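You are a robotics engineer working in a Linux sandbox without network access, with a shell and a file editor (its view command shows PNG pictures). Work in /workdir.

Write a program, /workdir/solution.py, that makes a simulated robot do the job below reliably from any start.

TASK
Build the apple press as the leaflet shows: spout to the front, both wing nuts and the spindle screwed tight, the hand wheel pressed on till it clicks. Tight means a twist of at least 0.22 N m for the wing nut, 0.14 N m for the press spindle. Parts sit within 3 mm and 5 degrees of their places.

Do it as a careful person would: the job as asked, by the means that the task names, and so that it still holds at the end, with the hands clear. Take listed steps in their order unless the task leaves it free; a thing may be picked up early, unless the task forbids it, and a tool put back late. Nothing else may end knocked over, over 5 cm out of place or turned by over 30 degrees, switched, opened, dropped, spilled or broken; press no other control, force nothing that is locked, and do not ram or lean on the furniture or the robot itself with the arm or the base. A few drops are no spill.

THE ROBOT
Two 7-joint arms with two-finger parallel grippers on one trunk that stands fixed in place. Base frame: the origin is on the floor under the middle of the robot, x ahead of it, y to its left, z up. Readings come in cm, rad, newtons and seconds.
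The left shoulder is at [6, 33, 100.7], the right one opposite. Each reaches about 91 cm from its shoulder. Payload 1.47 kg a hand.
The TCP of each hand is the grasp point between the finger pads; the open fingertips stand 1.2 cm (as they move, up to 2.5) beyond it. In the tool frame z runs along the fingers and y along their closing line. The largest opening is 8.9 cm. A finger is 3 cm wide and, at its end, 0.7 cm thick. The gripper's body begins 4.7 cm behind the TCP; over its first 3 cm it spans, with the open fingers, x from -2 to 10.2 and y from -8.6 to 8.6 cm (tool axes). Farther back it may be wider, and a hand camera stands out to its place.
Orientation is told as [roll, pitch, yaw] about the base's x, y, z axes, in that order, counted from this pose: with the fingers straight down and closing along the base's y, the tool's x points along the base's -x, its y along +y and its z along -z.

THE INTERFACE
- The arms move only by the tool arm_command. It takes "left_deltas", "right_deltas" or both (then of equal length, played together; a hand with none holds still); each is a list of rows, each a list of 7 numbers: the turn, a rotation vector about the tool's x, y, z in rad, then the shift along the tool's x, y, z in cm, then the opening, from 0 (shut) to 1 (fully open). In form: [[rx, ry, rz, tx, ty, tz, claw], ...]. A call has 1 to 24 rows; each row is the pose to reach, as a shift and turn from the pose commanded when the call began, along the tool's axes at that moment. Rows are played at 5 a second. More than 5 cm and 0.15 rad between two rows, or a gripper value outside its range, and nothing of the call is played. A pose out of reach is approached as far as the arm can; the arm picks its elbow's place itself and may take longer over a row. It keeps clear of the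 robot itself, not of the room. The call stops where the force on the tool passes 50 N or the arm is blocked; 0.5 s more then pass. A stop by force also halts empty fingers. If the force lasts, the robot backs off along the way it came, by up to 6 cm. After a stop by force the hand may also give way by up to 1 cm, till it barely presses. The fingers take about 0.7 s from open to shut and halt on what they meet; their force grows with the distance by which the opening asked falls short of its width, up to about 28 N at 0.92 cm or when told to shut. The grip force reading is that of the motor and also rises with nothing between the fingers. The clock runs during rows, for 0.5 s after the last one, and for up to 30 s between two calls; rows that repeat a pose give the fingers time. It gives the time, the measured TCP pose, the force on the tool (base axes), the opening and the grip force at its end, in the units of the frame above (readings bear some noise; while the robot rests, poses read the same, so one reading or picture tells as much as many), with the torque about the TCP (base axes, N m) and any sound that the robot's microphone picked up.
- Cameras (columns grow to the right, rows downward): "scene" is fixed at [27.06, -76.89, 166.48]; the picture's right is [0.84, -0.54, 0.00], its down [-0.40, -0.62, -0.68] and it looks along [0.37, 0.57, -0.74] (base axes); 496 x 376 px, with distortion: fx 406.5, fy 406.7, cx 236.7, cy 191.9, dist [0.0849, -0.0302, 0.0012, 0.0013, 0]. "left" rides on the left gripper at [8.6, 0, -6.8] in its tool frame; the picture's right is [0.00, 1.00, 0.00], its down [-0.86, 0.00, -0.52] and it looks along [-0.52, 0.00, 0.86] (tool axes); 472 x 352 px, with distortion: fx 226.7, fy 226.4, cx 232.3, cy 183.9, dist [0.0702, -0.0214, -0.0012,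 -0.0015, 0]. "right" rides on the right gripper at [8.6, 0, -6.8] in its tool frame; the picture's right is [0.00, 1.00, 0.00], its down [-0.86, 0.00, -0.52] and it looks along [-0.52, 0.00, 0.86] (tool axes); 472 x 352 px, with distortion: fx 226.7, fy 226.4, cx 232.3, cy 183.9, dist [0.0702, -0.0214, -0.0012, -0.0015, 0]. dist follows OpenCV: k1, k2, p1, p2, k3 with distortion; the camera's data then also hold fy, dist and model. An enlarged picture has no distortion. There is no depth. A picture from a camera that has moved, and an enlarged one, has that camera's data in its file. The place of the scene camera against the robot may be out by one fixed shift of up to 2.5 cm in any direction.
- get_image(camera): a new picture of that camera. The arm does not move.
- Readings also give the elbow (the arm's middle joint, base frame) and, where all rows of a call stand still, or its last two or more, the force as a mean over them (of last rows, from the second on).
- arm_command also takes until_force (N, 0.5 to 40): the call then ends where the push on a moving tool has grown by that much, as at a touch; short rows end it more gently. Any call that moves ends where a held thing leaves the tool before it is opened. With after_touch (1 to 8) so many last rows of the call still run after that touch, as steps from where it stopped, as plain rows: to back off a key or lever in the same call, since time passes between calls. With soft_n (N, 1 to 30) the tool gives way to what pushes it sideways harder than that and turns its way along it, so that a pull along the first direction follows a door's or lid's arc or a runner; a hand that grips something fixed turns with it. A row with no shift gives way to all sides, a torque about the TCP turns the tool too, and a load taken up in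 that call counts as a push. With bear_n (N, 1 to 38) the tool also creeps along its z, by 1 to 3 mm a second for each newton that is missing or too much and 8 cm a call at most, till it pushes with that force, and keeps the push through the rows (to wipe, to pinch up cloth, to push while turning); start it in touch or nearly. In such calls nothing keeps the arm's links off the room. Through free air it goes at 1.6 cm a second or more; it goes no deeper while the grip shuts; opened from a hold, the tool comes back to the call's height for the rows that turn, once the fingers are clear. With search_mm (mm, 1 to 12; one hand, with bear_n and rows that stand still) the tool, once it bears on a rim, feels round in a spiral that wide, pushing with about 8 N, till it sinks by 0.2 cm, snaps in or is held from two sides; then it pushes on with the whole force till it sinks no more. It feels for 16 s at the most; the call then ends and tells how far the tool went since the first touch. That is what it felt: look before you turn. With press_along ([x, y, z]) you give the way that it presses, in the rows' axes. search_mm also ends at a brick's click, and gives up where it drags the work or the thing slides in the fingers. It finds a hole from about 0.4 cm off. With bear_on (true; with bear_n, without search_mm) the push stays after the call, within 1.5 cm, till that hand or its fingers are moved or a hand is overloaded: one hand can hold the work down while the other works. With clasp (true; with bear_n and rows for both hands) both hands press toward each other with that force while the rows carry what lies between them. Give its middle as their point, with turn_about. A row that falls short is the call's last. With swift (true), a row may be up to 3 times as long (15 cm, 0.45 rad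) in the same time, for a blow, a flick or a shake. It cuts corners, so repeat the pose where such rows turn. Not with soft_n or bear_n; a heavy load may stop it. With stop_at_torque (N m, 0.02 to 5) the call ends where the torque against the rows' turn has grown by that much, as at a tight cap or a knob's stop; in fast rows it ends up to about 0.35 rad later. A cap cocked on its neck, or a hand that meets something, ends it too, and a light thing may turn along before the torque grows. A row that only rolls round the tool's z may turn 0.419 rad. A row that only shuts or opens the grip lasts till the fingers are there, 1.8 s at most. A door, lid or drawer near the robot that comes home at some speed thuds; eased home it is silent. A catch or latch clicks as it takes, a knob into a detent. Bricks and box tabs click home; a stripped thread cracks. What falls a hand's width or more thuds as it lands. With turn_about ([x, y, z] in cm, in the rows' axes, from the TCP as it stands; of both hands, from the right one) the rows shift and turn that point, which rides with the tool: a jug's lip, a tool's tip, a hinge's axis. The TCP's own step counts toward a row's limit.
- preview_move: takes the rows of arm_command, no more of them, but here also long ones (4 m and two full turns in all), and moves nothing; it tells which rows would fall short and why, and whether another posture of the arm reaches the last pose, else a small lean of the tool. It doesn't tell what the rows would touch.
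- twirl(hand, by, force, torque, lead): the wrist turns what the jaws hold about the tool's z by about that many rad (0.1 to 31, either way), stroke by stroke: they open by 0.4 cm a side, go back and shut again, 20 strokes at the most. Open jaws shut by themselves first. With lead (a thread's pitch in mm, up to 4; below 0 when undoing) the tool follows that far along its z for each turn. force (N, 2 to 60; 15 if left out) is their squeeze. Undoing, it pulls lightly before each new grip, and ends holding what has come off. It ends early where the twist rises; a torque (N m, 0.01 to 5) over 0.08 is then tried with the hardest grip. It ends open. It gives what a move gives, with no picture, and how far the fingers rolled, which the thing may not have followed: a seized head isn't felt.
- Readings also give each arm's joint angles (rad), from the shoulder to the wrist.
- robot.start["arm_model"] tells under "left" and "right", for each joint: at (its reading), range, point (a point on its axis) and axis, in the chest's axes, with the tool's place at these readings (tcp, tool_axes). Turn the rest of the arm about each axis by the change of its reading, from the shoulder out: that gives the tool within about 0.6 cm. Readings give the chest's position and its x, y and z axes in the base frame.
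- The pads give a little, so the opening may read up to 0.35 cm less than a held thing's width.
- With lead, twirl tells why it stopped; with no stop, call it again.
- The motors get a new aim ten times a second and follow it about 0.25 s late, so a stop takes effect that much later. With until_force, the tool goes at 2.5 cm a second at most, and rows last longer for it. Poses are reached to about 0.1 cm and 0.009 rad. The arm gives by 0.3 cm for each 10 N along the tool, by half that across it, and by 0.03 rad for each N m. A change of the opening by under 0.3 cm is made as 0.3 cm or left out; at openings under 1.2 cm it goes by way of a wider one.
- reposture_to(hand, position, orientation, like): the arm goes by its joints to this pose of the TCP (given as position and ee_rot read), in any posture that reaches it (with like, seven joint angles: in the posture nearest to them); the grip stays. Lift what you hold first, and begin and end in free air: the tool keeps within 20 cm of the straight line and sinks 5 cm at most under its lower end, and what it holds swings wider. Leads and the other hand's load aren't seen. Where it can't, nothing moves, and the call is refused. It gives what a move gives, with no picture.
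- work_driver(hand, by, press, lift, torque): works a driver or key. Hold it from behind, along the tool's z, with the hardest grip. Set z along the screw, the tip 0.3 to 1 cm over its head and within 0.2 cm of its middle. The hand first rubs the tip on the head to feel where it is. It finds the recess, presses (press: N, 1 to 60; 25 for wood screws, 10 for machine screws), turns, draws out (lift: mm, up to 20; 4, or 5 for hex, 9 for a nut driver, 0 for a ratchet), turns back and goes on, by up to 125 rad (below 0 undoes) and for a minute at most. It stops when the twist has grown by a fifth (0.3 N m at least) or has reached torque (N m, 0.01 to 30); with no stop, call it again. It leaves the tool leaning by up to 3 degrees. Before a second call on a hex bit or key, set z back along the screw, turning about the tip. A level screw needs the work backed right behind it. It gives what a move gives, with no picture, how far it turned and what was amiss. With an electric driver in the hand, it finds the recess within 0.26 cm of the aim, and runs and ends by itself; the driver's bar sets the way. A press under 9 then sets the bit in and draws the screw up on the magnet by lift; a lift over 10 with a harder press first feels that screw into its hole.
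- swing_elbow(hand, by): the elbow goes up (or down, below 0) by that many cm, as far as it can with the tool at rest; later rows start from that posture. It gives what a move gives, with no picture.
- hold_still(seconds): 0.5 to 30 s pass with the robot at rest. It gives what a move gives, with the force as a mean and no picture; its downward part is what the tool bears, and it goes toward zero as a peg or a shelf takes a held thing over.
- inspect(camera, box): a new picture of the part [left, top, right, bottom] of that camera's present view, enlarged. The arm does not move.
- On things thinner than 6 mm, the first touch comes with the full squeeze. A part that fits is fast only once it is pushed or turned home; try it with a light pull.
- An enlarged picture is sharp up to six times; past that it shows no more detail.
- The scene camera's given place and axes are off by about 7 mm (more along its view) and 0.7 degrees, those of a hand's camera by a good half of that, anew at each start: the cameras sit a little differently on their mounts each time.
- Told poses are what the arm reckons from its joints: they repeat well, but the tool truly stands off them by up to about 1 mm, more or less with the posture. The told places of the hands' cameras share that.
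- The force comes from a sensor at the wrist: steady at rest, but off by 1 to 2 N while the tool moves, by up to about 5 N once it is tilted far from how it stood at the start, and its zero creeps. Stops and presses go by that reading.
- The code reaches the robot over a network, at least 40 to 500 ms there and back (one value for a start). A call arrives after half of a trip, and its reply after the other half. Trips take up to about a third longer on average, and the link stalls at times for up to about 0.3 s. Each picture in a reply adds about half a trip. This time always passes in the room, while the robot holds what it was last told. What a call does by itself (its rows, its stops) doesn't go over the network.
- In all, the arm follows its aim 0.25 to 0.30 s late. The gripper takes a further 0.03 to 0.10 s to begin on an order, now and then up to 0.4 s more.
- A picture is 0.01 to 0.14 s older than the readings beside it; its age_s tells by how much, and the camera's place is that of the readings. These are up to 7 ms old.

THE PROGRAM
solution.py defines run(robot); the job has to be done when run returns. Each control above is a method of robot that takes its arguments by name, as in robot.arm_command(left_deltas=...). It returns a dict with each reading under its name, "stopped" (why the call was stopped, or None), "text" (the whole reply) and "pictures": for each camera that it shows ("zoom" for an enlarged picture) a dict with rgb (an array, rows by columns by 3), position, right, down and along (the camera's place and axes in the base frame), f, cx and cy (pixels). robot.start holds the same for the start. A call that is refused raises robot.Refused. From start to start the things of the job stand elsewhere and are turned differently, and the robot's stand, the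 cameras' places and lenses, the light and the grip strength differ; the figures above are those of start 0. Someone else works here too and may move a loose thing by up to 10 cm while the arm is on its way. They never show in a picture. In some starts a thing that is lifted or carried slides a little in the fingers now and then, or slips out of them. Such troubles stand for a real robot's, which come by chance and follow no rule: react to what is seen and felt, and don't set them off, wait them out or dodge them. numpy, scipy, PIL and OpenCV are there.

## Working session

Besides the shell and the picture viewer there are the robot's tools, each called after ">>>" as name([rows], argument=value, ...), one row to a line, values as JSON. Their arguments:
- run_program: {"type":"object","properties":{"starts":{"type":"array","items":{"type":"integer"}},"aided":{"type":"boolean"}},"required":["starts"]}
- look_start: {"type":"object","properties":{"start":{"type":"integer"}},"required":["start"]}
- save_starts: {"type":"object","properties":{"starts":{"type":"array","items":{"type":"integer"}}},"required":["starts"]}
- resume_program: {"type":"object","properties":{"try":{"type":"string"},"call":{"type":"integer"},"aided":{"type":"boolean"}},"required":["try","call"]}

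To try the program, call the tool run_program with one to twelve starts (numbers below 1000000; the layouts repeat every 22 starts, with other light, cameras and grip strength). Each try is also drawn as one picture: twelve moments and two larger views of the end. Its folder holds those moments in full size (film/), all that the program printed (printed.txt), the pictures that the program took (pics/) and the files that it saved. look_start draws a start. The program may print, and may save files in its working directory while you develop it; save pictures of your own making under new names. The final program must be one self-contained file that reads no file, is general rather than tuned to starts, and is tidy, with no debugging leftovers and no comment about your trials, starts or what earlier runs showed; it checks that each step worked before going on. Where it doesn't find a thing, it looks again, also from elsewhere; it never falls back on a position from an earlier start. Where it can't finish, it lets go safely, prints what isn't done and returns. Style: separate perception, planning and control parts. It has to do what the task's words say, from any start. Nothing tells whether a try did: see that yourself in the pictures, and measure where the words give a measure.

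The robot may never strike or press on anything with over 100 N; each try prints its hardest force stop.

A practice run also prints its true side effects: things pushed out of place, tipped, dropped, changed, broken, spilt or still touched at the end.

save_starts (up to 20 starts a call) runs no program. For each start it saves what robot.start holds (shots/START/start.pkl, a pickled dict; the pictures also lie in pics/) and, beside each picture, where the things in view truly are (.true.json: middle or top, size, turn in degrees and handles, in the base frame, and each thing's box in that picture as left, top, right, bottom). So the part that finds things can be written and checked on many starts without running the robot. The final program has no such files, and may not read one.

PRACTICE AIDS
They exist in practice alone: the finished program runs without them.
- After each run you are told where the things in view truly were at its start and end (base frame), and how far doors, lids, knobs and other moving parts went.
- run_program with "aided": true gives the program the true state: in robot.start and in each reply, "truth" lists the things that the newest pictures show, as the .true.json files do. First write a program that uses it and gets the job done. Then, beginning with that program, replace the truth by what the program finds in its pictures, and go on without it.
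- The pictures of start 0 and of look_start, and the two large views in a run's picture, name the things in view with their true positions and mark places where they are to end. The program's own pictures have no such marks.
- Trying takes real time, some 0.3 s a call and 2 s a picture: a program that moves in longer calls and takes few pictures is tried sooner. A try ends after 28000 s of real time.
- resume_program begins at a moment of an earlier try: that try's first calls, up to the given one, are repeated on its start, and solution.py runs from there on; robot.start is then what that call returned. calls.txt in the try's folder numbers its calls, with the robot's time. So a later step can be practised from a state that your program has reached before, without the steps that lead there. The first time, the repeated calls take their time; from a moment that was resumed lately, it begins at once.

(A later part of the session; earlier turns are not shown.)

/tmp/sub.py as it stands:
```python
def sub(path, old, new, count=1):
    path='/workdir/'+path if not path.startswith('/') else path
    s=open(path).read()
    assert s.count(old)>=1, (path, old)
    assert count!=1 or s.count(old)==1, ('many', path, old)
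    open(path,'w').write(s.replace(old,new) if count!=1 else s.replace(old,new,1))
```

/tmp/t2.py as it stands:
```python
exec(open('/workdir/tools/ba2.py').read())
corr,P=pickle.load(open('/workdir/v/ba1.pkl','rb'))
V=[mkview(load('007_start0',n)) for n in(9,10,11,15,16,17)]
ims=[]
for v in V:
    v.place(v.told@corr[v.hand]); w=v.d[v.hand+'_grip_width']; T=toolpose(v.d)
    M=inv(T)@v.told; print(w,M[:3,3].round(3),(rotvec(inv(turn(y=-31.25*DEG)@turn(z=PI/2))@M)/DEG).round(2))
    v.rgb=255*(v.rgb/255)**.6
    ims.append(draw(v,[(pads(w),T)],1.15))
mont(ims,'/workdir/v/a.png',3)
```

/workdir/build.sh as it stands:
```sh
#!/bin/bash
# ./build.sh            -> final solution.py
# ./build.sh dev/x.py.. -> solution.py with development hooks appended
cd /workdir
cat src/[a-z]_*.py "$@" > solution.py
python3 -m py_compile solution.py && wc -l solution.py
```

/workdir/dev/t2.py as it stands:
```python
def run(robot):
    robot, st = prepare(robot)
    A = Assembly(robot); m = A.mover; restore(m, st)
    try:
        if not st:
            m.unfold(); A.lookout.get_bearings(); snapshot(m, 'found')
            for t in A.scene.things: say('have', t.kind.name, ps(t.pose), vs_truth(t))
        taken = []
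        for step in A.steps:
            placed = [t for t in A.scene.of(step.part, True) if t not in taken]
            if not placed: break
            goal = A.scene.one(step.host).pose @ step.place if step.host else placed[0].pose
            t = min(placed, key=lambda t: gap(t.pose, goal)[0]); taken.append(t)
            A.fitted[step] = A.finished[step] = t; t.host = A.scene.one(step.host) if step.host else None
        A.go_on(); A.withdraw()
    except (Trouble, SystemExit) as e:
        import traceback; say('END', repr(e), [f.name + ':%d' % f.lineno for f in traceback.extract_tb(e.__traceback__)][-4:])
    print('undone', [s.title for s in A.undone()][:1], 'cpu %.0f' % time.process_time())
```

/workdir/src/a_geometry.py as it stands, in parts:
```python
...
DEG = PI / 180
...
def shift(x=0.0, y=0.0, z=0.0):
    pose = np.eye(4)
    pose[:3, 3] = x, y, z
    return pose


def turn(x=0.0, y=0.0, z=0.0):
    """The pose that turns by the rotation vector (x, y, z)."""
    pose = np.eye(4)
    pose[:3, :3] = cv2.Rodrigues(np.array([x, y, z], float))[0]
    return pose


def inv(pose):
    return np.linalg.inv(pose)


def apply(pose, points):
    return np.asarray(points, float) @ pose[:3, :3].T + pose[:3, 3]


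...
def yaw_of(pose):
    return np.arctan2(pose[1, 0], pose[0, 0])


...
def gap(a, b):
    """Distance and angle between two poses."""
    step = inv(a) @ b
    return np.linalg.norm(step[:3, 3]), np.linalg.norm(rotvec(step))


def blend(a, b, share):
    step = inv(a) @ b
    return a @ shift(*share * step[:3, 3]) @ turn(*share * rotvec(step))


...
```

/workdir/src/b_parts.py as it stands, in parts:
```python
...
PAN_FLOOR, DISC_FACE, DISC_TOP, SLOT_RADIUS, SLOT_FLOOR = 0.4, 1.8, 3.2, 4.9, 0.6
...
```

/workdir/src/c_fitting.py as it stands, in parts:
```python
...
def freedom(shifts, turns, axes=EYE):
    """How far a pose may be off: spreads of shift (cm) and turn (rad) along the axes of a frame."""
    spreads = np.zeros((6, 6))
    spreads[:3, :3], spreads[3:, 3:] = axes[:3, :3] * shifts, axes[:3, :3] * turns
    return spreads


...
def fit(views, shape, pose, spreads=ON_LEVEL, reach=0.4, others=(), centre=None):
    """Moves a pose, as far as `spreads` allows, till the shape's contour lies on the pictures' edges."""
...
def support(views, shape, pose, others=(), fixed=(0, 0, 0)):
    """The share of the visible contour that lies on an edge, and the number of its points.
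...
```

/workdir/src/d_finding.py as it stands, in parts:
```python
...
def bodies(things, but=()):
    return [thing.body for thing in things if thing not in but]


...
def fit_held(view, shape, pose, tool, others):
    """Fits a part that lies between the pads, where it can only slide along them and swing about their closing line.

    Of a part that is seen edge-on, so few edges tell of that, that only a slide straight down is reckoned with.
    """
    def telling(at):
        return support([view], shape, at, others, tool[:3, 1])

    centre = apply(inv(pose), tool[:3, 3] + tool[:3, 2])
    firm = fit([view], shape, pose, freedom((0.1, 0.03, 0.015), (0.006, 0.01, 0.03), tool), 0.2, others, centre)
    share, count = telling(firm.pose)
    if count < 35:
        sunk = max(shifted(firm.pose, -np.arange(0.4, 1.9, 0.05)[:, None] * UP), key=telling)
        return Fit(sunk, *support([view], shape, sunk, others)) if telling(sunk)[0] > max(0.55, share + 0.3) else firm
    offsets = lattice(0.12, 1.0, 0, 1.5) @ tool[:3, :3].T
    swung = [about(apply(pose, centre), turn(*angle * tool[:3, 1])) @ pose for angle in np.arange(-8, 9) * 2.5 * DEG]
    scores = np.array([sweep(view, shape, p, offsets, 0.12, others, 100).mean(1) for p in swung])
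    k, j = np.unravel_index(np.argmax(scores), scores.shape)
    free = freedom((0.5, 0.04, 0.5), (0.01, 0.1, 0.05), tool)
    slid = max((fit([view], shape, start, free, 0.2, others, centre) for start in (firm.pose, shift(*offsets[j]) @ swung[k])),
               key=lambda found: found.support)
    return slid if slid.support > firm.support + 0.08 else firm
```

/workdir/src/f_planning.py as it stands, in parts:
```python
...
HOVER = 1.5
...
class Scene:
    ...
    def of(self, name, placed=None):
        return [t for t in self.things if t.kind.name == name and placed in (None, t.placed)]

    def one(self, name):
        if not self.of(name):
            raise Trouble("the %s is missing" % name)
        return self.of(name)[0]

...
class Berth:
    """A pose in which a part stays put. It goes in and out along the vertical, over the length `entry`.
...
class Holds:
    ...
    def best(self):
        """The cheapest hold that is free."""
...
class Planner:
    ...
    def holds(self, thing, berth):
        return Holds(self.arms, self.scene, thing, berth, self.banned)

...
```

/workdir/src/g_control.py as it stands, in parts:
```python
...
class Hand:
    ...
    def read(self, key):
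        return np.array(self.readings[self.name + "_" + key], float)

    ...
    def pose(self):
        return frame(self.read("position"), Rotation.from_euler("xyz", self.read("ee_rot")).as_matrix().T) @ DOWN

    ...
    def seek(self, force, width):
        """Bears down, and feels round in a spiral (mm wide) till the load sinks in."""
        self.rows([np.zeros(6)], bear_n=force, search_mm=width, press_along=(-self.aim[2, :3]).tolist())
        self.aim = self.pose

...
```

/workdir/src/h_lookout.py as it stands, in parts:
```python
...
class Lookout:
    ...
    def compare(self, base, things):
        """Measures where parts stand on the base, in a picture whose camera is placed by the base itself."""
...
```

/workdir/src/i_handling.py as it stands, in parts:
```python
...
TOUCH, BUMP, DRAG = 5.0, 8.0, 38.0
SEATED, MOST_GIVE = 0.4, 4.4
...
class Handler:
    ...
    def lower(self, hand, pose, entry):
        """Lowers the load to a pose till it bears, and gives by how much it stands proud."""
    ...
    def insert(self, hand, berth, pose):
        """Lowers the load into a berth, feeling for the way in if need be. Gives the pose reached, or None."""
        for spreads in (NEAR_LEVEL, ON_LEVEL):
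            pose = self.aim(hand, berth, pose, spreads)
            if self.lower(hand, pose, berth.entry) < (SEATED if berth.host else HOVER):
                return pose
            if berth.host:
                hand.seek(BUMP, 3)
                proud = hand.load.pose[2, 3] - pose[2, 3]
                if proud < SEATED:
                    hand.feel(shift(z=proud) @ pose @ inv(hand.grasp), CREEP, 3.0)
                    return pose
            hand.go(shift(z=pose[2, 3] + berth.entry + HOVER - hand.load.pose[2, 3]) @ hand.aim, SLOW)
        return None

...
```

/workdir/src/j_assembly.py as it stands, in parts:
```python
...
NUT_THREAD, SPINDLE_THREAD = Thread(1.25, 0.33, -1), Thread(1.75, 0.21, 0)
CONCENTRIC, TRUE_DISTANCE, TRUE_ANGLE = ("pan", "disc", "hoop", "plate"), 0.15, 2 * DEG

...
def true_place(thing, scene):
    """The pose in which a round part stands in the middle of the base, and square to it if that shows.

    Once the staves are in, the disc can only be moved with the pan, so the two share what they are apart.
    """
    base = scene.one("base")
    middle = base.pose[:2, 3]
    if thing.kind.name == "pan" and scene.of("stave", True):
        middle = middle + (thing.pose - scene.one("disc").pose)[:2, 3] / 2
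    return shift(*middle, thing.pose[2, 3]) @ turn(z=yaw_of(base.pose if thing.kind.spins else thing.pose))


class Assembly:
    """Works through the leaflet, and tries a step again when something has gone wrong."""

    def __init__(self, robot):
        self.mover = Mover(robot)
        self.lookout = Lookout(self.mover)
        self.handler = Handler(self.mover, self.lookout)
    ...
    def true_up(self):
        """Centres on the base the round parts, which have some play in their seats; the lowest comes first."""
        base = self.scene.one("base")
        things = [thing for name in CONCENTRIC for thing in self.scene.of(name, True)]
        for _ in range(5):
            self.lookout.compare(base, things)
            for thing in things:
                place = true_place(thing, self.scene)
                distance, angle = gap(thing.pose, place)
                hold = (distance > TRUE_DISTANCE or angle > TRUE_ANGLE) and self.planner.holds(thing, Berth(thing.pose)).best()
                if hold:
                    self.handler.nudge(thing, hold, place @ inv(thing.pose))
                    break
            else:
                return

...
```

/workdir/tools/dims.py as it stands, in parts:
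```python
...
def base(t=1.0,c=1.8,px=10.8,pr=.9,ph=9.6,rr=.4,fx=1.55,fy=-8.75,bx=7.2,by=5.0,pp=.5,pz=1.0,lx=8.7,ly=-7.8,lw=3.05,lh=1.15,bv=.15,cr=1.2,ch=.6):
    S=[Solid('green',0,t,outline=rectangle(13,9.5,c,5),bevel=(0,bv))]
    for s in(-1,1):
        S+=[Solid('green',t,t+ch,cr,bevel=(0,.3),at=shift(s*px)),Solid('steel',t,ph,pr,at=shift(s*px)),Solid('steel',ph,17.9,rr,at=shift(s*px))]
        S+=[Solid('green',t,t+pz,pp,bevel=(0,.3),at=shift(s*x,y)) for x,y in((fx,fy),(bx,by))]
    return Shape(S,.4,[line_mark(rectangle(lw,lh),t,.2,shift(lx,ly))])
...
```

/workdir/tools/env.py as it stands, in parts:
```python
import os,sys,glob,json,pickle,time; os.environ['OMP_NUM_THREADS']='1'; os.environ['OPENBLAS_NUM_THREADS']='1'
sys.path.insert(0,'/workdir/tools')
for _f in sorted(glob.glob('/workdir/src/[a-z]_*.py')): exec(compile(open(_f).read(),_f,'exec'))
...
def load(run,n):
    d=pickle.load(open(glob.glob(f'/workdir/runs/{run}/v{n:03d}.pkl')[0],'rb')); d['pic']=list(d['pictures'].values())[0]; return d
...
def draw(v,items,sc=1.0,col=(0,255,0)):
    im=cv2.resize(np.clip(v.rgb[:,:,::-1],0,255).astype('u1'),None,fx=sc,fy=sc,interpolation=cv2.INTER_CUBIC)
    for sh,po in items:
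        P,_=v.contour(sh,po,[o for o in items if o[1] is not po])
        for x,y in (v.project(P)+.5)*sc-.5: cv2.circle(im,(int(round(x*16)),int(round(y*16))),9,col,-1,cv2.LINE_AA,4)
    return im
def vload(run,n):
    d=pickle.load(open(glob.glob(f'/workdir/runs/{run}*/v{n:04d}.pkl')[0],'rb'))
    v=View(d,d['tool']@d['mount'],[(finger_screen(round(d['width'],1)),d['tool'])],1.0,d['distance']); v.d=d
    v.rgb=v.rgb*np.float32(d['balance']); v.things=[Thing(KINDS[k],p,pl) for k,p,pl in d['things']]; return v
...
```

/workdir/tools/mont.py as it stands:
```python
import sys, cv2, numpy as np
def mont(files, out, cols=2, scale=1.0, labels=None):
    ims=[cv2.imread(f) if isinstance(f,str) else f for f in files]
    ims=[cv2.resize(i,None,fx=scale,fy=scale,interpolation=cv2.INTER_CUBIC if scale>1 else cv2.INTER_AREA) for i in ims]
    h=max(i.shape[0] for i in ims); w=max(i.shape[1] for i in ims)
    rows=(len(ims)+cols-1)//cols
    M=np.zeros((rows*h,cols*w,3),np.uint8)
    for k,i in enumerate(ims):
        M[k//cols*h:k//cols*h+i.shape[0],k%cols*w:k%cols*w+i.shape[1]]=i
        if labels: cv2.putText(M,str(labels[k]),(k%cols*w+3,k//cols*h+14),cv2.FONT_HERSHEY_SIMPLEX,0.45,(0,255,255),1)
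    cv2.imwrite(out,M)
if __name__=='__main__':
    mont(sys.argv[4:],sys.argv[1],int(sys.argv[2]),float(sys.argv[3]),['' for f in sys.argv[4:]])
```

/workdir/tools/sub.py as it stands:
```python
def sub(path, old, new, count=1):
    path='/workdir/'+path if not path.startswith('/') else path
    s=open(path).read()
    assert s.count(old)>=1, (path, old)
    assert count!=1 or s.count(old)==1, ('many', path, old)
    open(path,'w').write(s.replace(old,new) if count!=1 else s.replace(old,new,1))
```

```bash
cd /workdir && cat tools/env.py | head -50; ./build.sh >/dev/null; cat > tmp/s1.py <<'E'
import sys; sys.path.insert(0,'/workdir/tools'); sys.path.insert(0,'/workdir')
from env import *
import glob,re
# all grasp checks of staves whose true height differs
for d in sorted(glob.glob('/workdir/runs/0[34]*')):
    try: L=open(d+'/log.txt').read().split('\n')
    except: continue
    for l in L:
        m=re.match(r'\[(\d+)\] grasp stave sup ([\d.]+) n(\d+) tool-frame \[(.*?)\].*err \[(.*?)\]',l)
        if m:
            e=[float(x) for x in m.group(5).split()]; s=[float(x) for x in m.group(4).split()]
            if abs(e[2])>0.2 or float(m.group(2))<0.6 or abs(s[2])>0.2: print(d[-11:],re.sub(' +',' ',l)[:170])
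E
python3 tmp/s1.py
```

```text
import os,sys,glob,json,pickle,time; os.environ['OMP_NUM_THREADS']='1'; os.environ['OPENBLAS_NUM_THREADS']='1'
sys.path.insert(0,'/workdir/tools')
for _f in sorted(glob.glob('/workdir/src/[a-z]_*.py')): exec(compile(open(_f).read(),_f,'exec'))
cv2.setNumThreads(1); np.set_printoptions(suppress=True,linewidth=200,precision=3)
from mont import mont
def load(run,n):
    d=pickle.load(open(glob.glob(f'/workdir/runs/{run}/v{n:03d}.pkl')[0],'rb')); d['pic']=list(d['pictures'].values())[0]; return d
def toolpose(d):
    h=d['hand']; T=shift(*d[h+'_position']); T[:3,:3]=Rotation.from_euler('xyz',d[h+'_ee_rot']).as_matrix()@np.diag([-1,1,-1]); return T
def truth(s):
    T={}
    for c in('scene','left','right'):
        for t in json.load(open(f'/workdir/shots/{s}/pics/000_{c}.true.json'))['things']: T[(t['name'],tuple(t['centre']))]=t
    out=[]
    for t in T.values():
        n=t['name'].split()[-1]; P=shift(*t['centre'][:2],t['foot_top_z'][0])@turn(z=t['yaw']*DEG)
        out.append((n,P@shift(0,1.6) if n=='pan' else P))
    return out
def draw(v,items,sc=1.0,col=(0,255,0)):
    im=cv2.resize(np.clip(v.rgb[:,:,::-1],0,255).astype('u1'),None,fx=sc,fy=sc,interpolation=cv2.INTER_CUBIC)
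    for sh,po in items:
        P,_=v.contour(sh,po,[o for o in items if o[1] is not po])
        for x,y in (v.project(P)+.5)*sc-.5: cv2.circle(im,(int(round(x*16)),int(round(y*16))),9,col,-1,cv2.LINE_AA,4)
    return im
def vload(run,n):
    d=pickle.load(open(glob.glob(f'/workdir/runs/{run}*/v{n:04d}.pkl')[0],'rb'))
    v=View(d,d['tool']@d['mount'],[(finger_screen(round(d['width'],1)),d['tool'])],1.0,d['distance']); v.d=d
    v.rgb=v.rgb*np.float32(d['balance']); v.things=[Thing(KINDS[k],p,pl) for k,p,pl in d['things']]; return v
def bgr(v,gamma=1.0): return (255*(np.clip(v.rgb[:,:,::-1],0,255)/255)**gamma).astype('u1')
def sload(run,tag):
    st=pickle.load(open(glob.glob(f'/workdir/runs/{run}*/state_{tag}.pkl')[0],'rb'))
    s0=st['start']; chest=frame(s0['chest position'],s0['chest axes'])
    arms={n:Arm(s0['arm_model'][n],chest) for n in('right','left')}
    sc=Scene(st['level'],Solid('table',0,200,outline=st['table']),[Thing(KINDS[k],p,pl) for k,p,pl in st['things']])
    for t,k in zip(sc.things,st.get('hosts',[])): t.host=None if k is None else sc.things[k]
    return Planner(arms,sc),sc
def chain(pl,thing,goal):
    for k in range(4):
        t=time.time(); m=pl.next_move(thing,goal)
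        if m is None: print('  NONE %.1fs'%(time.time()-t)); return False
        print('  c%.1f %s w%.1f t%.0f>%.0f'%(m.cost,m.take.hand,m.take.grip.site.width,180-tilt_of(m.take.tool)/DEG,180-tilt_of(m.leave.tool)/DEG),m.leave.part[:3,3].round(1),'tilt %.0f'%(tilt_of(m.leave.part)/DEG),m.target is goal,'%.1fs'%(time.time()-t))
        thing.pose,thing.host=m.leave.part,m.target.host
        if m.target is goal: return True
def survey_views(run,small=True):
    d=glob.glob(f'/workdir/runs/{run}*')[0]; st=pickle.load(open(d+'/state_found.pkl','rb')); out=[]
    for k,f in enumerate(sorted(glob.glob(d+'/pics/*_zoom.json'),key=lambda f:int(os.path.basename(f).split('_')[0]))[6:21]):
        if (k%3!=0)!=small: continue
        j=json.load(open(f)); j['rgb']=cv2.imread(f[:-4]+'png')[:,:,::-1]; mount,bal,_=st['hands'][STATIONS[k//3][0]]
        tool=frame(j['position'],[j['right'],j['down'],j['along']]); u,_,w=np.linalg.svd(tool[:3,:3]); tool[:3,:3]=u@w; tool=tool@inv(CAMERA_MOUNT)
        out.append(View(j,tool@mount,[(finger_screen(8.9),tool)],bal))
/031_start7 [218] grasp stave sup 0.65 n79 tool-frame [-0.145 0.005 0.369] [-0.03 0.01 -0.04] w 0.8 err [ 0.03 -0.11 0.01] yaw 0.1 (true tilt 2)
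/031_start7 [366] grasp stave sup 0.78 n62 tool-frame [-0.12 -0.006 0.435] [ 0.05 -0.02 -0.09] w 0.8 err [-0.06 0.15 -0. ] yaw -0.2 (true tilt 2)
/032_start7 [365] grasp stave sup 0.77 n62 tool-frame [-0.115 0.002 0.435] [-0.01 -0. -0.04] w 0.8 err [-0.04 0.16 -0. ] yaw -0.2 (true tilt 2)
034_start11 [251] grasp stave sup 0.70 n86 tool-frame [-0.003 0.006 -0.001] [-0.02 -0.02 -0.1 ] w 0.8 err [ 0.05 -0.08 0.23] yaw 0.1 (true tilt 1)
034_start11 [271] grasp stave sup 0.87 n81 tool-frame [-0.143 -0.017 0.371] [0.07 0.01 0.08] w 0.8 err [-0. -0.03 0.03] yaw 0.0 (true tilt 0)
/034_start8 [214] grasp stave sup 0.86 n78 tool-frame [-0.131 0.005 0.371] [-0. 0.05 -0.12] w 0.8 err [ 0.03 -0.06 -0.11] yaw 0.0 (true tilt 1)
/034_start9 [299] grasp stave sup 0.85 n82 tool-frame [-0.221 0.01 0.555] [-0.05 0.01 -0.06] w 0.79 err [-0.02 -0.01 0.15] yaw -0.0 (true tilt 1)
/034_start9 [321] grasp stave sup 0.82 n84 tool-frame [0.015 0.017 0.004] [-0.05 0.09 -0.17] w 0.79 err [ 0.02 -0.03 0.24] yaw -0.1 (true tilt 0)
040_start26 [283] grasp stave sup 0.77 n76 tool-frame [-0.176 0.003 0.416] [-0.02 -0.03 -0.02] w 0.8 err [-0.07 0.02 -0.07] yaw 0.4 (true tilt 1)
040_start26 [418] grasp stave sup 0.45 n78 tool-frame [ 0.003 -0.008 0. ] [0.03 0.01 0.07] w 0.8 err [-0.04 0.05 0.37] yaw 0.6 (true tilt 1)
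040_start26 [425] grasp stave sup 0.46 n82 tool-frame [ 0.003 -0.011 0. ] [0.04 0.01 0.11] w 0.8 err [-0.07 0.04 0.42] yaw -0.5 (true tilt 1)
040_start29 [361] grasp stave sup 0.76 n68 tool-frame [-0.121 0.006 0.435] [-0.04 0.01 0.07] w 0.8 err [-0.04 0.08 -0.07] yaw -0.2 (true tilt 2)
040_start32 [299] grasp stave sup 0.43 n70 tool-frame [ 0.002 -0.002 0. ] [ 0.01 0. -0.06] w 0.8 err [-0.01 0.04 0.19] yaw -0.2 (true tilt 0)
040_start32 [320] grasp stave sup 0.51 n53 tool-frame [-0.001 -0.002 0.4 ] [-0. 0. 0.05] w 0.8 err [-0.03 0.04 -0.06] yaw -0.4 (true tilt 1)
040_start32 [340] grasp stave sup 0.64 n53 tool-frame [ 0.001 -0.006 0. ] [ 0.03 -0. -0.19] w 0.8 err [ 0. -0.05 0.28] yaw 0.0 (true tilt 0)
```

```bash
cd /workdir && cat > tmp/s2.py <<'E'
import sys; sys.path.insert(0,'/workdir/tools')
from env import *
ims=[]
for run,n in (('040_start26',411),('040_start26',418),('040_start26',425),('040_start32',299),('040_start32',340),('034_start11',251),('034_start9',321),('040_start26',283)):
    v=vload(run,n); tool=v.d['tool']
    t=min([t for t in v.things if t.kind.name=='stave'],key=lambda t:np.linalg.norm(t.middle-tool[:3,3]))
    others=bodies(v.things,[t]); shape=t.kind.shape
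    centre = apply(inv(t.pose), tool[:3, 3] + tool[:3, 2])
    firm = fit([v], shape, t.pose, freedom((0.1, 0.03, 0.015), (0.006, 0.01, 0.03), tool), 0.2, others, centre)
    tel=lambda at: support([v], shape, at, others, tool[:3, 1])
    print(run,n,'count %.0f'%tel(firm.pose)[1],np.round([tel(shift(z=-d)@firm.pose)[0] for d in np.arange(-0.1,0.75,0.05)],2))
    im=draw(v,[(shape,firm.pose)],1.0); ims.append(cv2.resize(im,(400,298)))
cv2.imwrite('/workdir/tmp/m.png',np.vstack([np.hstack(ims[:4]),np.hstack(ims[4:])]))
E
python3 tmp/s2.py
```

```text
040_start26 411 count 21 [0.78 0.88 0.87 0.74 0.59 0.54 0.47 0.36 0.29 0.18 0.13 0.08 0.06 0.05 0.05 0.05 0.05]
040_start26 418 count 21 [0.18 0.15 0.1  0.08 0.07 0.1  0.18 0.39 0.57 0.59 0.53 0.31 0.22 0.15 0.08 0.08 0.12]
040_start26 425 count 21 [0.17 0.14 0.08 0.05 0.07 0.13 0.23 0.46 0.57 0.58 0.47 0.22 0.13 0.05 0.04 0.05 0.07]
040_start32 299 count 21 [0.03 0.07 0.09 0.21 0.36 0.5  0.69 0.85 0.71 0.44 0.17 0.08 0.08 0.05 0.01 0.01 0.01]
040_start32 340 count 18 [0.08 0.13 0.15 0.17 0.23 0.22 0.19 0.27 0.43 0.38 0.3  0.23 0.14 0.02 0.02 0.01 0.01]
034_start11 251 count 21 [0.3  0.31 0.34 0.41 0.63 0.65 0.6  0.35 0.1  0.05 0.06 0.06 0.1  0.14 0.21 0.28 0.33]
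034_start9 321 count 21 [0.71 0.62 0.49 0.52 0.73 0.86 0.85 0.75 0.51 0.39 0.33 0.24 0.21 0.14 0.12 0.07 0.06]
040_start26 283 count 21 [0.27 0.28 0.27 0.23 0.23 0.19 0.13 0.23 0.35 0.63 0.76 0.84 0.75 0.56 0.47 0.42 0.41]
```

View /workdir/tmp/m.png

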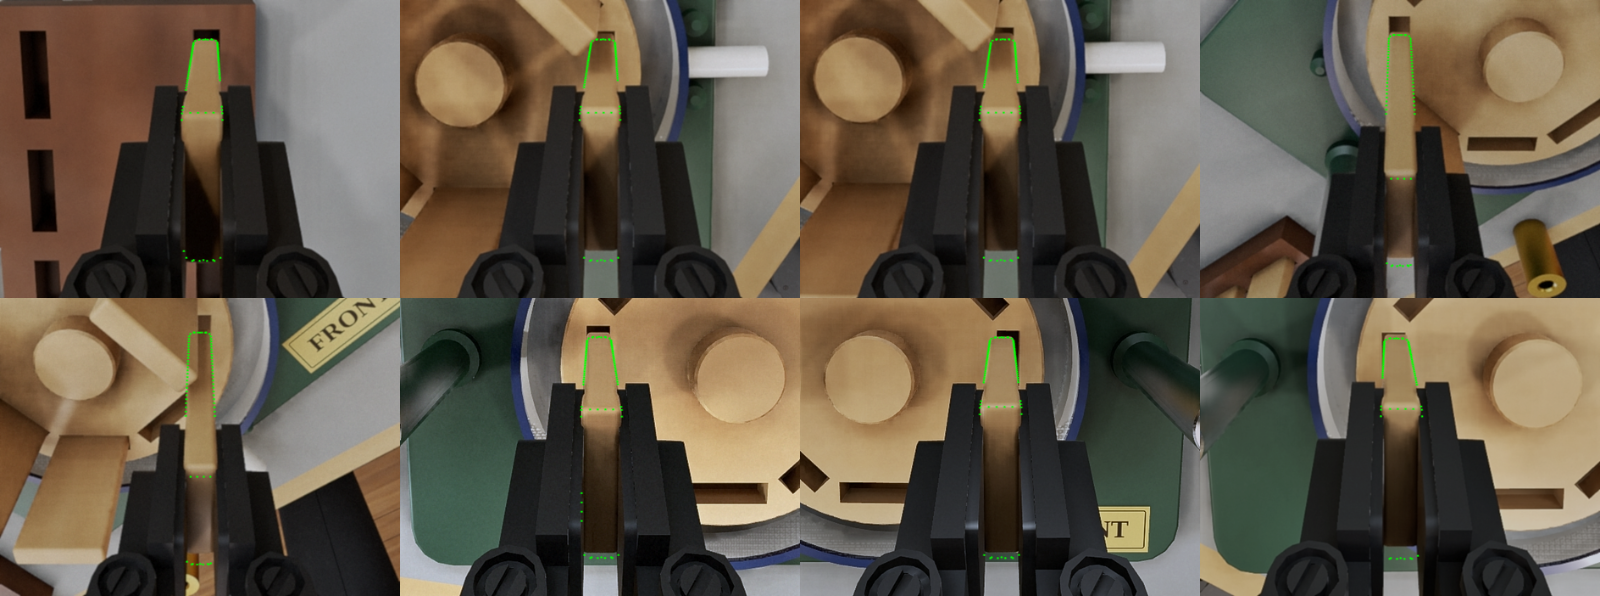

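```bash
cd /workdir && python3 - <<'E'
import sys; sys.path.insert(0,'tools')
from sub import sub
sub('src/d_finding.py', 'np.arange(0.4, 1.9, 0.05)', 'np.arange(0.15, 1.9, 0.05)')
sub('src/d_finding.py', 'max(0.55, share + 0.3)', 'max(0.5, share + 0.3)')
sub('src/i_handling.py', '''            if self.lower(hand, pose, berth.entry) < (SEATED if berth.host else HOVER):
                return pose
            if berth.host:
                hand.seek(BUMP, 3)
                proud = hand.load.pose[2, 3] - pose[2, 3]
                if proud < SEATED:
''', '''            touch = self.lower(hand, pose, berth.entry)
            if touch < (SEATED if berth.host else HOVER):
                return pose
            if berth.host:
                hand.seek(BUMP, 3)
                proud = hand.load.pose[2, 3] - pose[2, 3]
                if proud < SEATED + np.clip(touch - berth.entry, 0, SEATED):
''')
sub('src/j_assembly.py', '''    base = scene.one("base")
    middle = base.pose[:2, 3]
    if thing.kind.name == "pan" and scene.of("stave", True):
        middle = middle + (thing.pose - scene.one("disc").pose)[:2, 3] / 2
    return shift(*middle, thing.pose[2, 3]) @ turn(z=yaw_of(base.pose if thing.kind.spins else thing.pose))
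''', '''    base = scene.one("base")
    place = shift(*base.pose[:2, 3], thing.pose[2, 3]) @ turn(z=yaw_of(base.pose if thing.kind.spins else thing.pose))
    if thing.kind.name == "pan" and scene.of("stave", True):
        disc = scene.one("disc")
        return blend(place, true_place(disc, scene) @ inv(disc.pose) @ thing.pose, 0.6)
    return place


def is_true(pose, place):
    """Whether a round part's middle, and a point as far out as the staves, are near enough to their places."""
    distance, angle = gap(pose, place)
    return distance < 0.14 and distance + SLOT_RADIUS * angle < 0.2
''')
sub('src/j_assembly.py', '''CONCENTRIC, TRUE_DISTANCE, TRUE_ANGLE = ("pan", "disc", "hoop", "plate"), 0.15, 2 * DEG''', '''CONCENTRIC = ("pan", "disc", "hoop", "plate")''')
sub('src/j_assembly.py', '''        for _ in range(5):
            self.lookout.compare(base, things)''', '''        for _ in range(6):
            self.lookout.compare(base, things)''')
sub('src/j_assembly.py', '''                distance, angle = gap(thing.pose, place)
                hold = (distance > TRUE_DISTANCE or angle > TRUE_ANGLE) and self.planner.holds(thing, Berth(thing.pose)).best()
''', '''                hold = not is_true(thing.pose, place) and self.planner.holds(thing, Berth(thing.pose)).best()
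''')
E
for r in 037_start23 040_start25; do W=230 ./lg $r | grep "compare\|nudge\|=====" | grep -v "stave [2-7]" | sed 's/ true \[[^]]*\]//g' | cut -c1-150; done
```

```text
[94] ===== base within reach cpu 40
[140] ===== juice pan cpu 45
[169] compare pan [-0.04 0.09] y0.5
[169] ===== basket disc cpu 48
[190] compare pan [-0.03 0.12] y0.7; disc [-0.01 0.16] y0.2
[199] nudge disc right w3.2
[202] compare pan [0.03 0.05] y2.1; disc [0.03 -0.01] y0.3
[211] nudge pan right w1.2
[214] compare pan [-0.02 -0.01] y-0.0; disc [-0.04 -0.1] y-2.0
[214] ===== stave 1 cpu 55
[353] ===== stave 8 cpu 89
[374] compare pan [-0.01 -0.1] y0.2; disc [0.09 -0.17] y-1.9
[374] ===== basket hoop cpu 95
[395] compare pan [0.03 -0.08] y0.4; disc [0.1 -0.14] y-1.4; hoop [0.14 -0.15] y-2.2
[403] nudge hoop right w1.6
[405] compare pan [0.04 -0.08] y0.3; disc [0.1 -0.15] y-1.3; hoop [0.02 -0.04] y-0.2
[405] ===== pressing plate cpu 108
[432] compare pan [0.04 -0.09] y0.2; disc [0.1 -0.16] y-1.3; hoop [0.01 -0.02] y-0.3; plate [0.03 -0.06] y-0.0
[432] ===== first spacer cpu 114
[454] ===== second spacer cpu 122
[473] ===== cross beam cpu 124
[495] ===== first wing nut cpu 126
[551] ===== second wing nut cpu 132
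[607] ===== spindle cpu 136
[661] ===== hand wheel cpu 142
[687] compare pan [-0.03 -0.12] y0.5; disc [0.03 -0.19] y-1.0; hoop [-0.03 -0.02] y-0.1; plate [0.06 0.02] y0.0
[699] nudge pan left w1.2
[705] compare pan [-0.02 -0.11] y-0.0; disc [0.04 -0.18] y-1.6; hoop [-0.07 -0.05] y-0.5; plate [0.02 0.03] y0.0
[96] ===== base within reach cpu 38
[161] ===== juice pan cpu 43
[189] compare pan [0.08 0.01] y-0.1
[189] ===== basket disc cpu 47
[202] ===== basket disc cpu 48
[223] compare pan [0.06 0.01] y-0.1; disc [0.1 0.09] y-0.3
[223] ===== stave 1 cpu 52
[364] ===== stave 8 cpu 88
[386] compare pan [0.08 0.03] y-0.2; disc [0.06 0.09] y-0.1
[386] ===== basket hoop cpu 92
[429] compare pan [0.07 0.02] y-0.1; disc [-0.01 0.08] y-1.2; hoop [0. 0.19] y-0.5
[437] nudge hoop right w1.6
[439] compare pan [0.07 0.02] y-0.1; disc [-0.01 0.08] y-0.6; hoop [0. 0.08] y-0.3
[439] ===== pressing plate cpu 106
[462] compare pan [0.08 0.04] y-0.2; disc [0. 0.04] y-1.1; hoop [0.01 0.07] y-0.3; plate [-0.06 0.07] y0.0
[462] ===== first spacer cpu 115
[484] ===== second spacer cpu 120
[504] ===== cross beam cpu 125
[528] ===== first wing nut cpu 127
[581] ===== second wing nut cpu 131
[645] ===== spindle cpu 139
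[689] ===== hand wheel cpu 144
[718] compare pan [-0.16 0.04] y1.1; disc [-0.24 0.04] y0.2; hoop [-0.01 0.07] y-0.3; plate [-0.06 0.13] y-0.0
[730] nudge pan left w1.2
[737] compare pan [0.09 0.04] y-0.5; disc [0.01 0.04] y-1.5; hoop [0.02 0.1] y-0.7; plate [-0.02 0.15] y-0.0
```

```bash
cd /workdir && ./build.sh dev/hooks.py dev/t2.py && python3 -c "import solution" && wc -l solution.py && ls && cat sm && cat tools/ends.py
```

```text
2797 solution.py
2797 solution.py
__pycache__
build.sh
dev
exp
fl
lg
pics
res.sh
runs
shots
sm
solution.py
solution_034.py
src
src_bak025
start0
tb
tmp
tools
v
v_old
#!/bin/bash
# sm RUN: short summary of each start
for d in /workdir/runs/$1*; do echo "== $(basename $d)"; grep -h "leant\|stops so far\|crack\|REFUSED" $d/log.txt | cut -c1-140 | head -5; echo "nudges $(grep -c '] nudge' $d/log.txt) seeks $(grep -c '] seek' $d/log.txt) tight $(grep -c 'torque asked' $d/log.txt) snap $(grep -c 'heard: snap' $d/log.txt)"; grep "] compare" $d/log.txt | tail -1 | tr -s ' ' | sed 's/\[ /[/g; s/ \]/]/g' | cut -c1-220; done
import sys,glob,pickle,numpy as np
def report(T,name):
    get=lambda k:[t for t in T if t['name'].split()[-1]==k]
    if not get('base'): print(name,'no base'); return
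    b=get('base')[0]; c=np.array(b['centre'][:2]); yaw=b['yaw']
    w=lambda a,p:(a+p/2)%p-p/2
    out=[]
    for k,per in (('pan',360),('disc',45),('hoop',180),('plate',0),('beam',180)):
        for t in get(k):
            p=np.array(t['centre'][:2]); a=np.radians(t['yaw'])
            if k=='pan': p=p+1.6*np.array([-np.sin(a),np.cos(a)])
            out.append('%s %.2f%s'%(k,np.linalg.norm(p-c),' %+.0f'%w(t['yaw']-yaw,per) if per else ''))
    ideal=c+4.9*np.array([(np.cos(a),np.sin(a)) for a in np.radians(yaw+45*np.arange(8))])
    e=[np.linalg.norm(ideal-t['centre'][:2],axis=1).min() for t in get('stave')]
    sp=c+10.76*np.array([(np.cos(a),np.sin(a)) for a in np.radians(yaw+180*np.arange(2))])
    s=[np.linalg.norm(sp-t['centre'][:2],axis=1).min() for t in get('spacer')]
    print(name,'; '.join(out),'; staves(%d) max %.2f mean %.2f tilt %s; spacers %s'%(len(e),max(e+[0]),np.mean(e+[0][:not e]),max([t.get('tilt',0) for t in get('stave')]+[0]),np.round(s,2)))
if __name__=='__main__':
  for a in sys.argv[1:]:
    for d in sorted(glob.glob('/workdir/runs/%s*'%a)):
        report(pickle.load(open(sorted(glob.glob(d+'/v*.pkl'))[-1],'rb'))['truth'],d.split('/')[-1])
```

>>> run_program(starts=[31,33,45,47], aided=true)

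```text
start 31: the program ran to its end; ended at 2364 s after 743 calls; force stops 0; side effects: none; picture: runs/041_start31/film.png
truly, at the start (base frame, cm): apple press base middle [74.2, -10.1, 82.9], turned -90.0 degrees; juice pan middle [76.7, 13.5, 75.2], turned -91.0 degrees; basket disc middle [82.8, -35.1, 75.6], turned -85.0 degrees; basket stave middle [55.4, 26.6, 78.3], turned -100.0 degrees; basket stave middle [54.6, 22.1, 78.3], turned -100.0 degrees; basket stave middle [53.8, 17.5, 78.3], turned -100.0 degrees; basket stave middle [53.0, 13.0, 78.3], turned -100.0 degrees; basket stave middle [61.7, 25.5, 78.3], turned -100.0 degrees; basket stave middle [60.9, 20.9, 78.3], turned -100.0 degrees; basket stave middle [60.1, 16.4, 78.3], turned -100.0 degrees; basket stave middle [59.3, 11.9, 78.3], turned -100.0 degrees; basket hoop middle [79.9, -54.4, 74.8], turned -55.0 degrees; pressing plate middle [74.5, 30.1, 77.1], turned -86.0 degrees; cross beam middle [52.6, -7.4, 75.6], turned -89.0 degrees; brass spacer middle [64.6, -28.3, 76.0], turned -168.0 degrees; brass spacer middle [59.8, -21.0, 76.0], turned 141.0 degrees
truly, at the end (base frame, cm): apple press base middle [64.0, -10.1, 82.9], turned -78.0 degrees; juice pan middle [62.4, -10.4, 76.5], turned -78.0 degrees; basket disc middle [64.0, -10.1, 77.3], turned -78.0 degrees; basket stave middle [68.8, -9.0, 80.0], turned 102.0 degrees; basket stave middle [68.2, -12.8, 80.0], turned -123.0 degrees; basket stave middle [66.6, -6.0, 80.0], turned 147.0 degrees; basket stave middle [59.8, -7.5, 80.0], turned -123.0 degrees; basket stave middle [61.4, -14.2, 80.0], turned 147.0 degrees; basket stave middle [59.2, -11.1, 80.0], turned -77.0 degrees; basket stave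 middle [65.0, -14.9, 80.0], turned -167.0 degrees; basket stave middle [62.9, -5.4, 80.0], turned -167.0 degrees; basket hoop middle [64.0, -10.1, 83.2], turned -77.0 degrees; pressing plate middle [64.1, -10.1, 82.0], turned -117.0 degrees; cross beam middle [64.0, -10.1, 89.1], turned -78.0 degrees; brass spacer middle [66.2, -20.6, 85.5], turned -169.0 degrees; brass spacer middle [61.7, 0.5, 85.5], turned 152.0 degrees
spindle: the spindle stands otherwise than was planned for
undone [] cpu 220

start 33: the program ran to its end; ended at 2382 s after 776 calls; force stops 1, the hardest at 60 N; side effects: none; picture: runs/041_start33/film.png
truly, at the start (base frame, cm): apple press base middle [72.6, -11.1, 82.9], turned -90.0 degrees; juice pan middle [79.3, 16.6, 75.2], turned 101.0 degrees; basket disc middle [81.1, -36.5, 75.6], turned -101.0 degrees; basket stave middle [54.8, 24.0, 78.3], turned -94.0 degrees; basket stave middle [54.5, 19.4, 78.3], turned -94.0 degrees; basket stave middle [54.2, 14.8, 78.3], turned -94.0 degrees; basket stave middle [53.9, 10.2, 78.3], turned -94.0 degrees; basket stave middle [61.2, 23.6, 78.3], turned -94.0 degrees; basket stave middle [60.9, 19.0, 78.3], turned -94.0 degrees; basket stave middle [60.6, 14.4, 78.3], turned -94.0 degrees; basket stave middle [60.3, 9.8, 78.3], turned -94.0 degrees; basket hoop middle [75.4, -56.3, 74.8], turned -166.0 degrees; pressing plate middle [72.3, 37.8, 77.1], turned -117.0 degrees; cross beam middle [57.9, -8.8, 75.6], turned -91.0 degrees; brass spacer middle [63.7, -38.5, 76.0], turned 10.0 degrees; brass spacer middle [52.2, -34.8, 76.0], turned 26.0 degrees
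truly, at the end (base frame, cm): apple press base middle [63.6, -9.5, 82.9], turned -81.0 degrees; juice pan middle [62.1, -9.7, 76.5], turned -82.0 degrees; basket disc middle [63.7, -9.4, 77.3], turned -81.0 degrees; basket stave middle [67.7, -12.3, 80.0], turned -126.0 degrees; basket stave middle [60.9, -13.4, 80.0], turned -36.0 degrees; basket stave middle [64.5, -14.3, 80.0], turned -171.0 degrees; basket stave middle [62.9, -4.6, 80.0], turned -171.0 degrees; basket stave middle [58.9, -10.2, 80.0], turned -81.0 degrees; basket stave middle [68.6, -8.6, 80.0], turned 99.0 degrees; basket stave middle [59.7, -6.5, 80.0], turned -127.0 degrees; basket stave middle [66.6, -5.4, 80.0], turned 143.0 degrees; basket hoop middle [63.7, -9.5, 83.2], turned -81.0 degrees; pressing plate middle [63.7, -9.6, 82.0], turned -154.0 degrees; cross beam middle [63.7, -9.5, 89.1], turned -81.0 degrees; brass spacer middle [62.1, 1.2, 85.5], turned 79.0 degrees; brass spacer middle [65.3, -20.1, 85.5], turned 65.0 degrees
juice pan: the left hand did not arrive: stopped in row 13 (left hand): the force on the tool passed its limit at 60 N (the readings are from after the stop); the commanded pose is now the measured one
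spindle: the spindle stands otherwise than was planned for
undone [] cpu 232

start 45: the program ran to its end; ended at 963 s after 372 calls; force stops 0; side effects: none; picture: runs/041_start45/film.png
truly, at the start (base frame, cm): apple press base middle [70.2, -14.5, 82.9], turned -85.0 degrees; juice pan middle [79.8, 10.2, 75.2], turned -93.0 degrees; basket disc middle [80.9, -37.3, 75.6], turned -90.0 degrees; basket stave middle [53.1, 19.1, 78.3], turned -86.0 degrees; basket stave middle [53.4, 14.6, 78.3], turned -86.0 degrees; basket stave middle [53.7, 10.0, 78.3], turned -86.0 degrees; basket stave middle [54.0, 5.4, 78.3], turned -86.0 degrees; basket stave middle [59.5, 19.6, 78.3], turned -86.0 degrees; basket stave middle [59.8, 15.0, 78.3], turned -86.0 degrees; basket stave middle [60.1, 10.4, 78.3], turned -86.0 degrees; basket stave middle [60.4, 5.8, 78.3], turned -86.0 degrees; basket hoop middle [85.3, -56.8, 74.8], turned -99.0 degrees; pressing plate middle [69.7, 30.7, 77.1], turned -158.0 degrees; cross beam middle [55.7, -15.0, 75.6], turned -92.0 degrees; brass spacer middle [65.4, -34.9, 76.0], turned -145.0 degrees; brass spacer middle [86.8, -23.5, 76.0], turned 39.0 degrees
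truly, at the end (base frame, cm): apple press base middle [65.9, -16.7, 82.9], turned -83.0 degrees; juice pan middle [64.3, -16.9, 76.5], turned -83.0 degrees; basket disc middle [65.9, -16.7, 77.3], turned -83.0 degrees; basket stave middle [63.0, -20.6, 80.0], turned -38.0 degrees; basket stave middle [68.9, -12.8, 80.0], turned 143.0 degrees; basket stave middle [53.8, 10.0, 78.3], turned -86.0 degrees; basket stave middle [62.1, -13.7, 80.0], turned -128.0 degrees; basket stave middle [59.5, 19.6, 78.3], turned -86.0 degrees; basket stave middle [69.9, -19.7, 80.0], turned 52.0 degrees; basket stave middle [66.6, -21.5, 80.0], turned -173.0 degrees; basket stave middle [65.3, -11.9, 80.0], turned -173.0 degrees; basket hoop middle [85.3, -56.8, 74.8], turned -99.0 degrees; pressing plate middle [69.7, 30.7, 77.1], turned -158.0 degrees; cross beam middle [64.0, 42.0, 75.6], turned 0.0 degrees; brass spacer middle [65.4, -34.9, 76.0], turned -145.0 degrees; brass spacer middle [86.8, -23.5, 76.0], turned 39.0 degrees
base within reach: the beam is not where it was
juice pan: no free route for the left hand
stave 4: the stave slipped
stave 7: no way to move the stave
stave 7: no way to move the stave
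stave 7: no way to move the stave
undone ['stave 7'] cpu 119

start 47: the program ran to its end; ended at 2253 s after 737 calls; force stops 0; side effects: none; picture: runs/041_start47/film.png
truly, at the start (base frame, cm): apple press base middle [72.8, -8.8, 82.9], turned -89.0 degrees; juice pan middle [76.2, 18.9, 75.2], turned -95.0 degrees; basket disc middle [77.3, -31.0, 75.6], turned -85.0 degrees; basket stave middle [53.9, 23.7, 78.3], turned -86.0 degrees; basket stave middle [54.2, 19.1, 78.3], turned -86.0 degrees; basket stave middle [54.5, 14.5, 78.3], turned -86.0 degrees; basket stave middle [54.8, 10.0, 78.3], turned -86.0 degrees; basket stave middle [60.3, 24.1, 78.3], turned -86.0 degrees; basket stave middle [60.6, 19.6, 78.3], turned -86.0 degrees; basket stave middle [60.9, 15.0, 78.3], turned -86.0 degrees; basket stave middle [61.2, 10.4, 78.3], turned -86.0 degrees; basket hoop middle [86.4, -58.8, 74.8], turned 149.0 degrees; pressing plate middle [63.8, 35.2, 77.1], turned 3.0 degrees; cross beam middle [53.4, -9.0, 75.6], turned -93.0 degrees; brass spacer middle [52.3, -32.4, 76.0], turned 38.0 degrees; brass spacer middle [71.1, -46.6, 76.0], turned -160.0 degrees
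truly, at the end (base frame, cm): apple press base middle [63.8, -8.4, 82.9], turned -80.0 degrees; juice pan middle [62.3, -8.9, 76.5], turned -79.0 degrees; basket disc middle [63.9, -8.6, 77.3], turned -79.0 degrees; basket stave middle [67.9, -11.3, 80.0], turned -124.0 degrees; basket stave middle [61.1, -12.6, 80.0], turned -35.0 degrees; basket stave middle [64.8, -13.4, 80.0], turned -169.0 degrees; basket stave middle [63.0, -3.8, 80.0], turned -170.0 degrees; basket stave middle [66.6, -4.6, 80.0], turned -34.0 degrees; basket stave middle [59.0, -9.4, 80.0], turned -79.0 degrees; basket stave middle [59.9, -5.8, 80.0], turned -124.0 degrees; basket stave middle [68.7, -7.7, 80.0], turned -79.0 degrees; basket hoop middle [63.9, -8.5, 83.2], turned 100.0 degrees; pressing plate middle [63.9, -8.4, 82.0], turned -31.0 degrees; cross beam middle [63.8, -8.5, 89.1], turned -80.0 degrees; brass spacer middle [65.7, -19.0, 85.5], turned 78.0 degrees; brass spacer middle [61.9, 2.2, 85.5], turned -120.0 degrees
undone [] cpu 203
```

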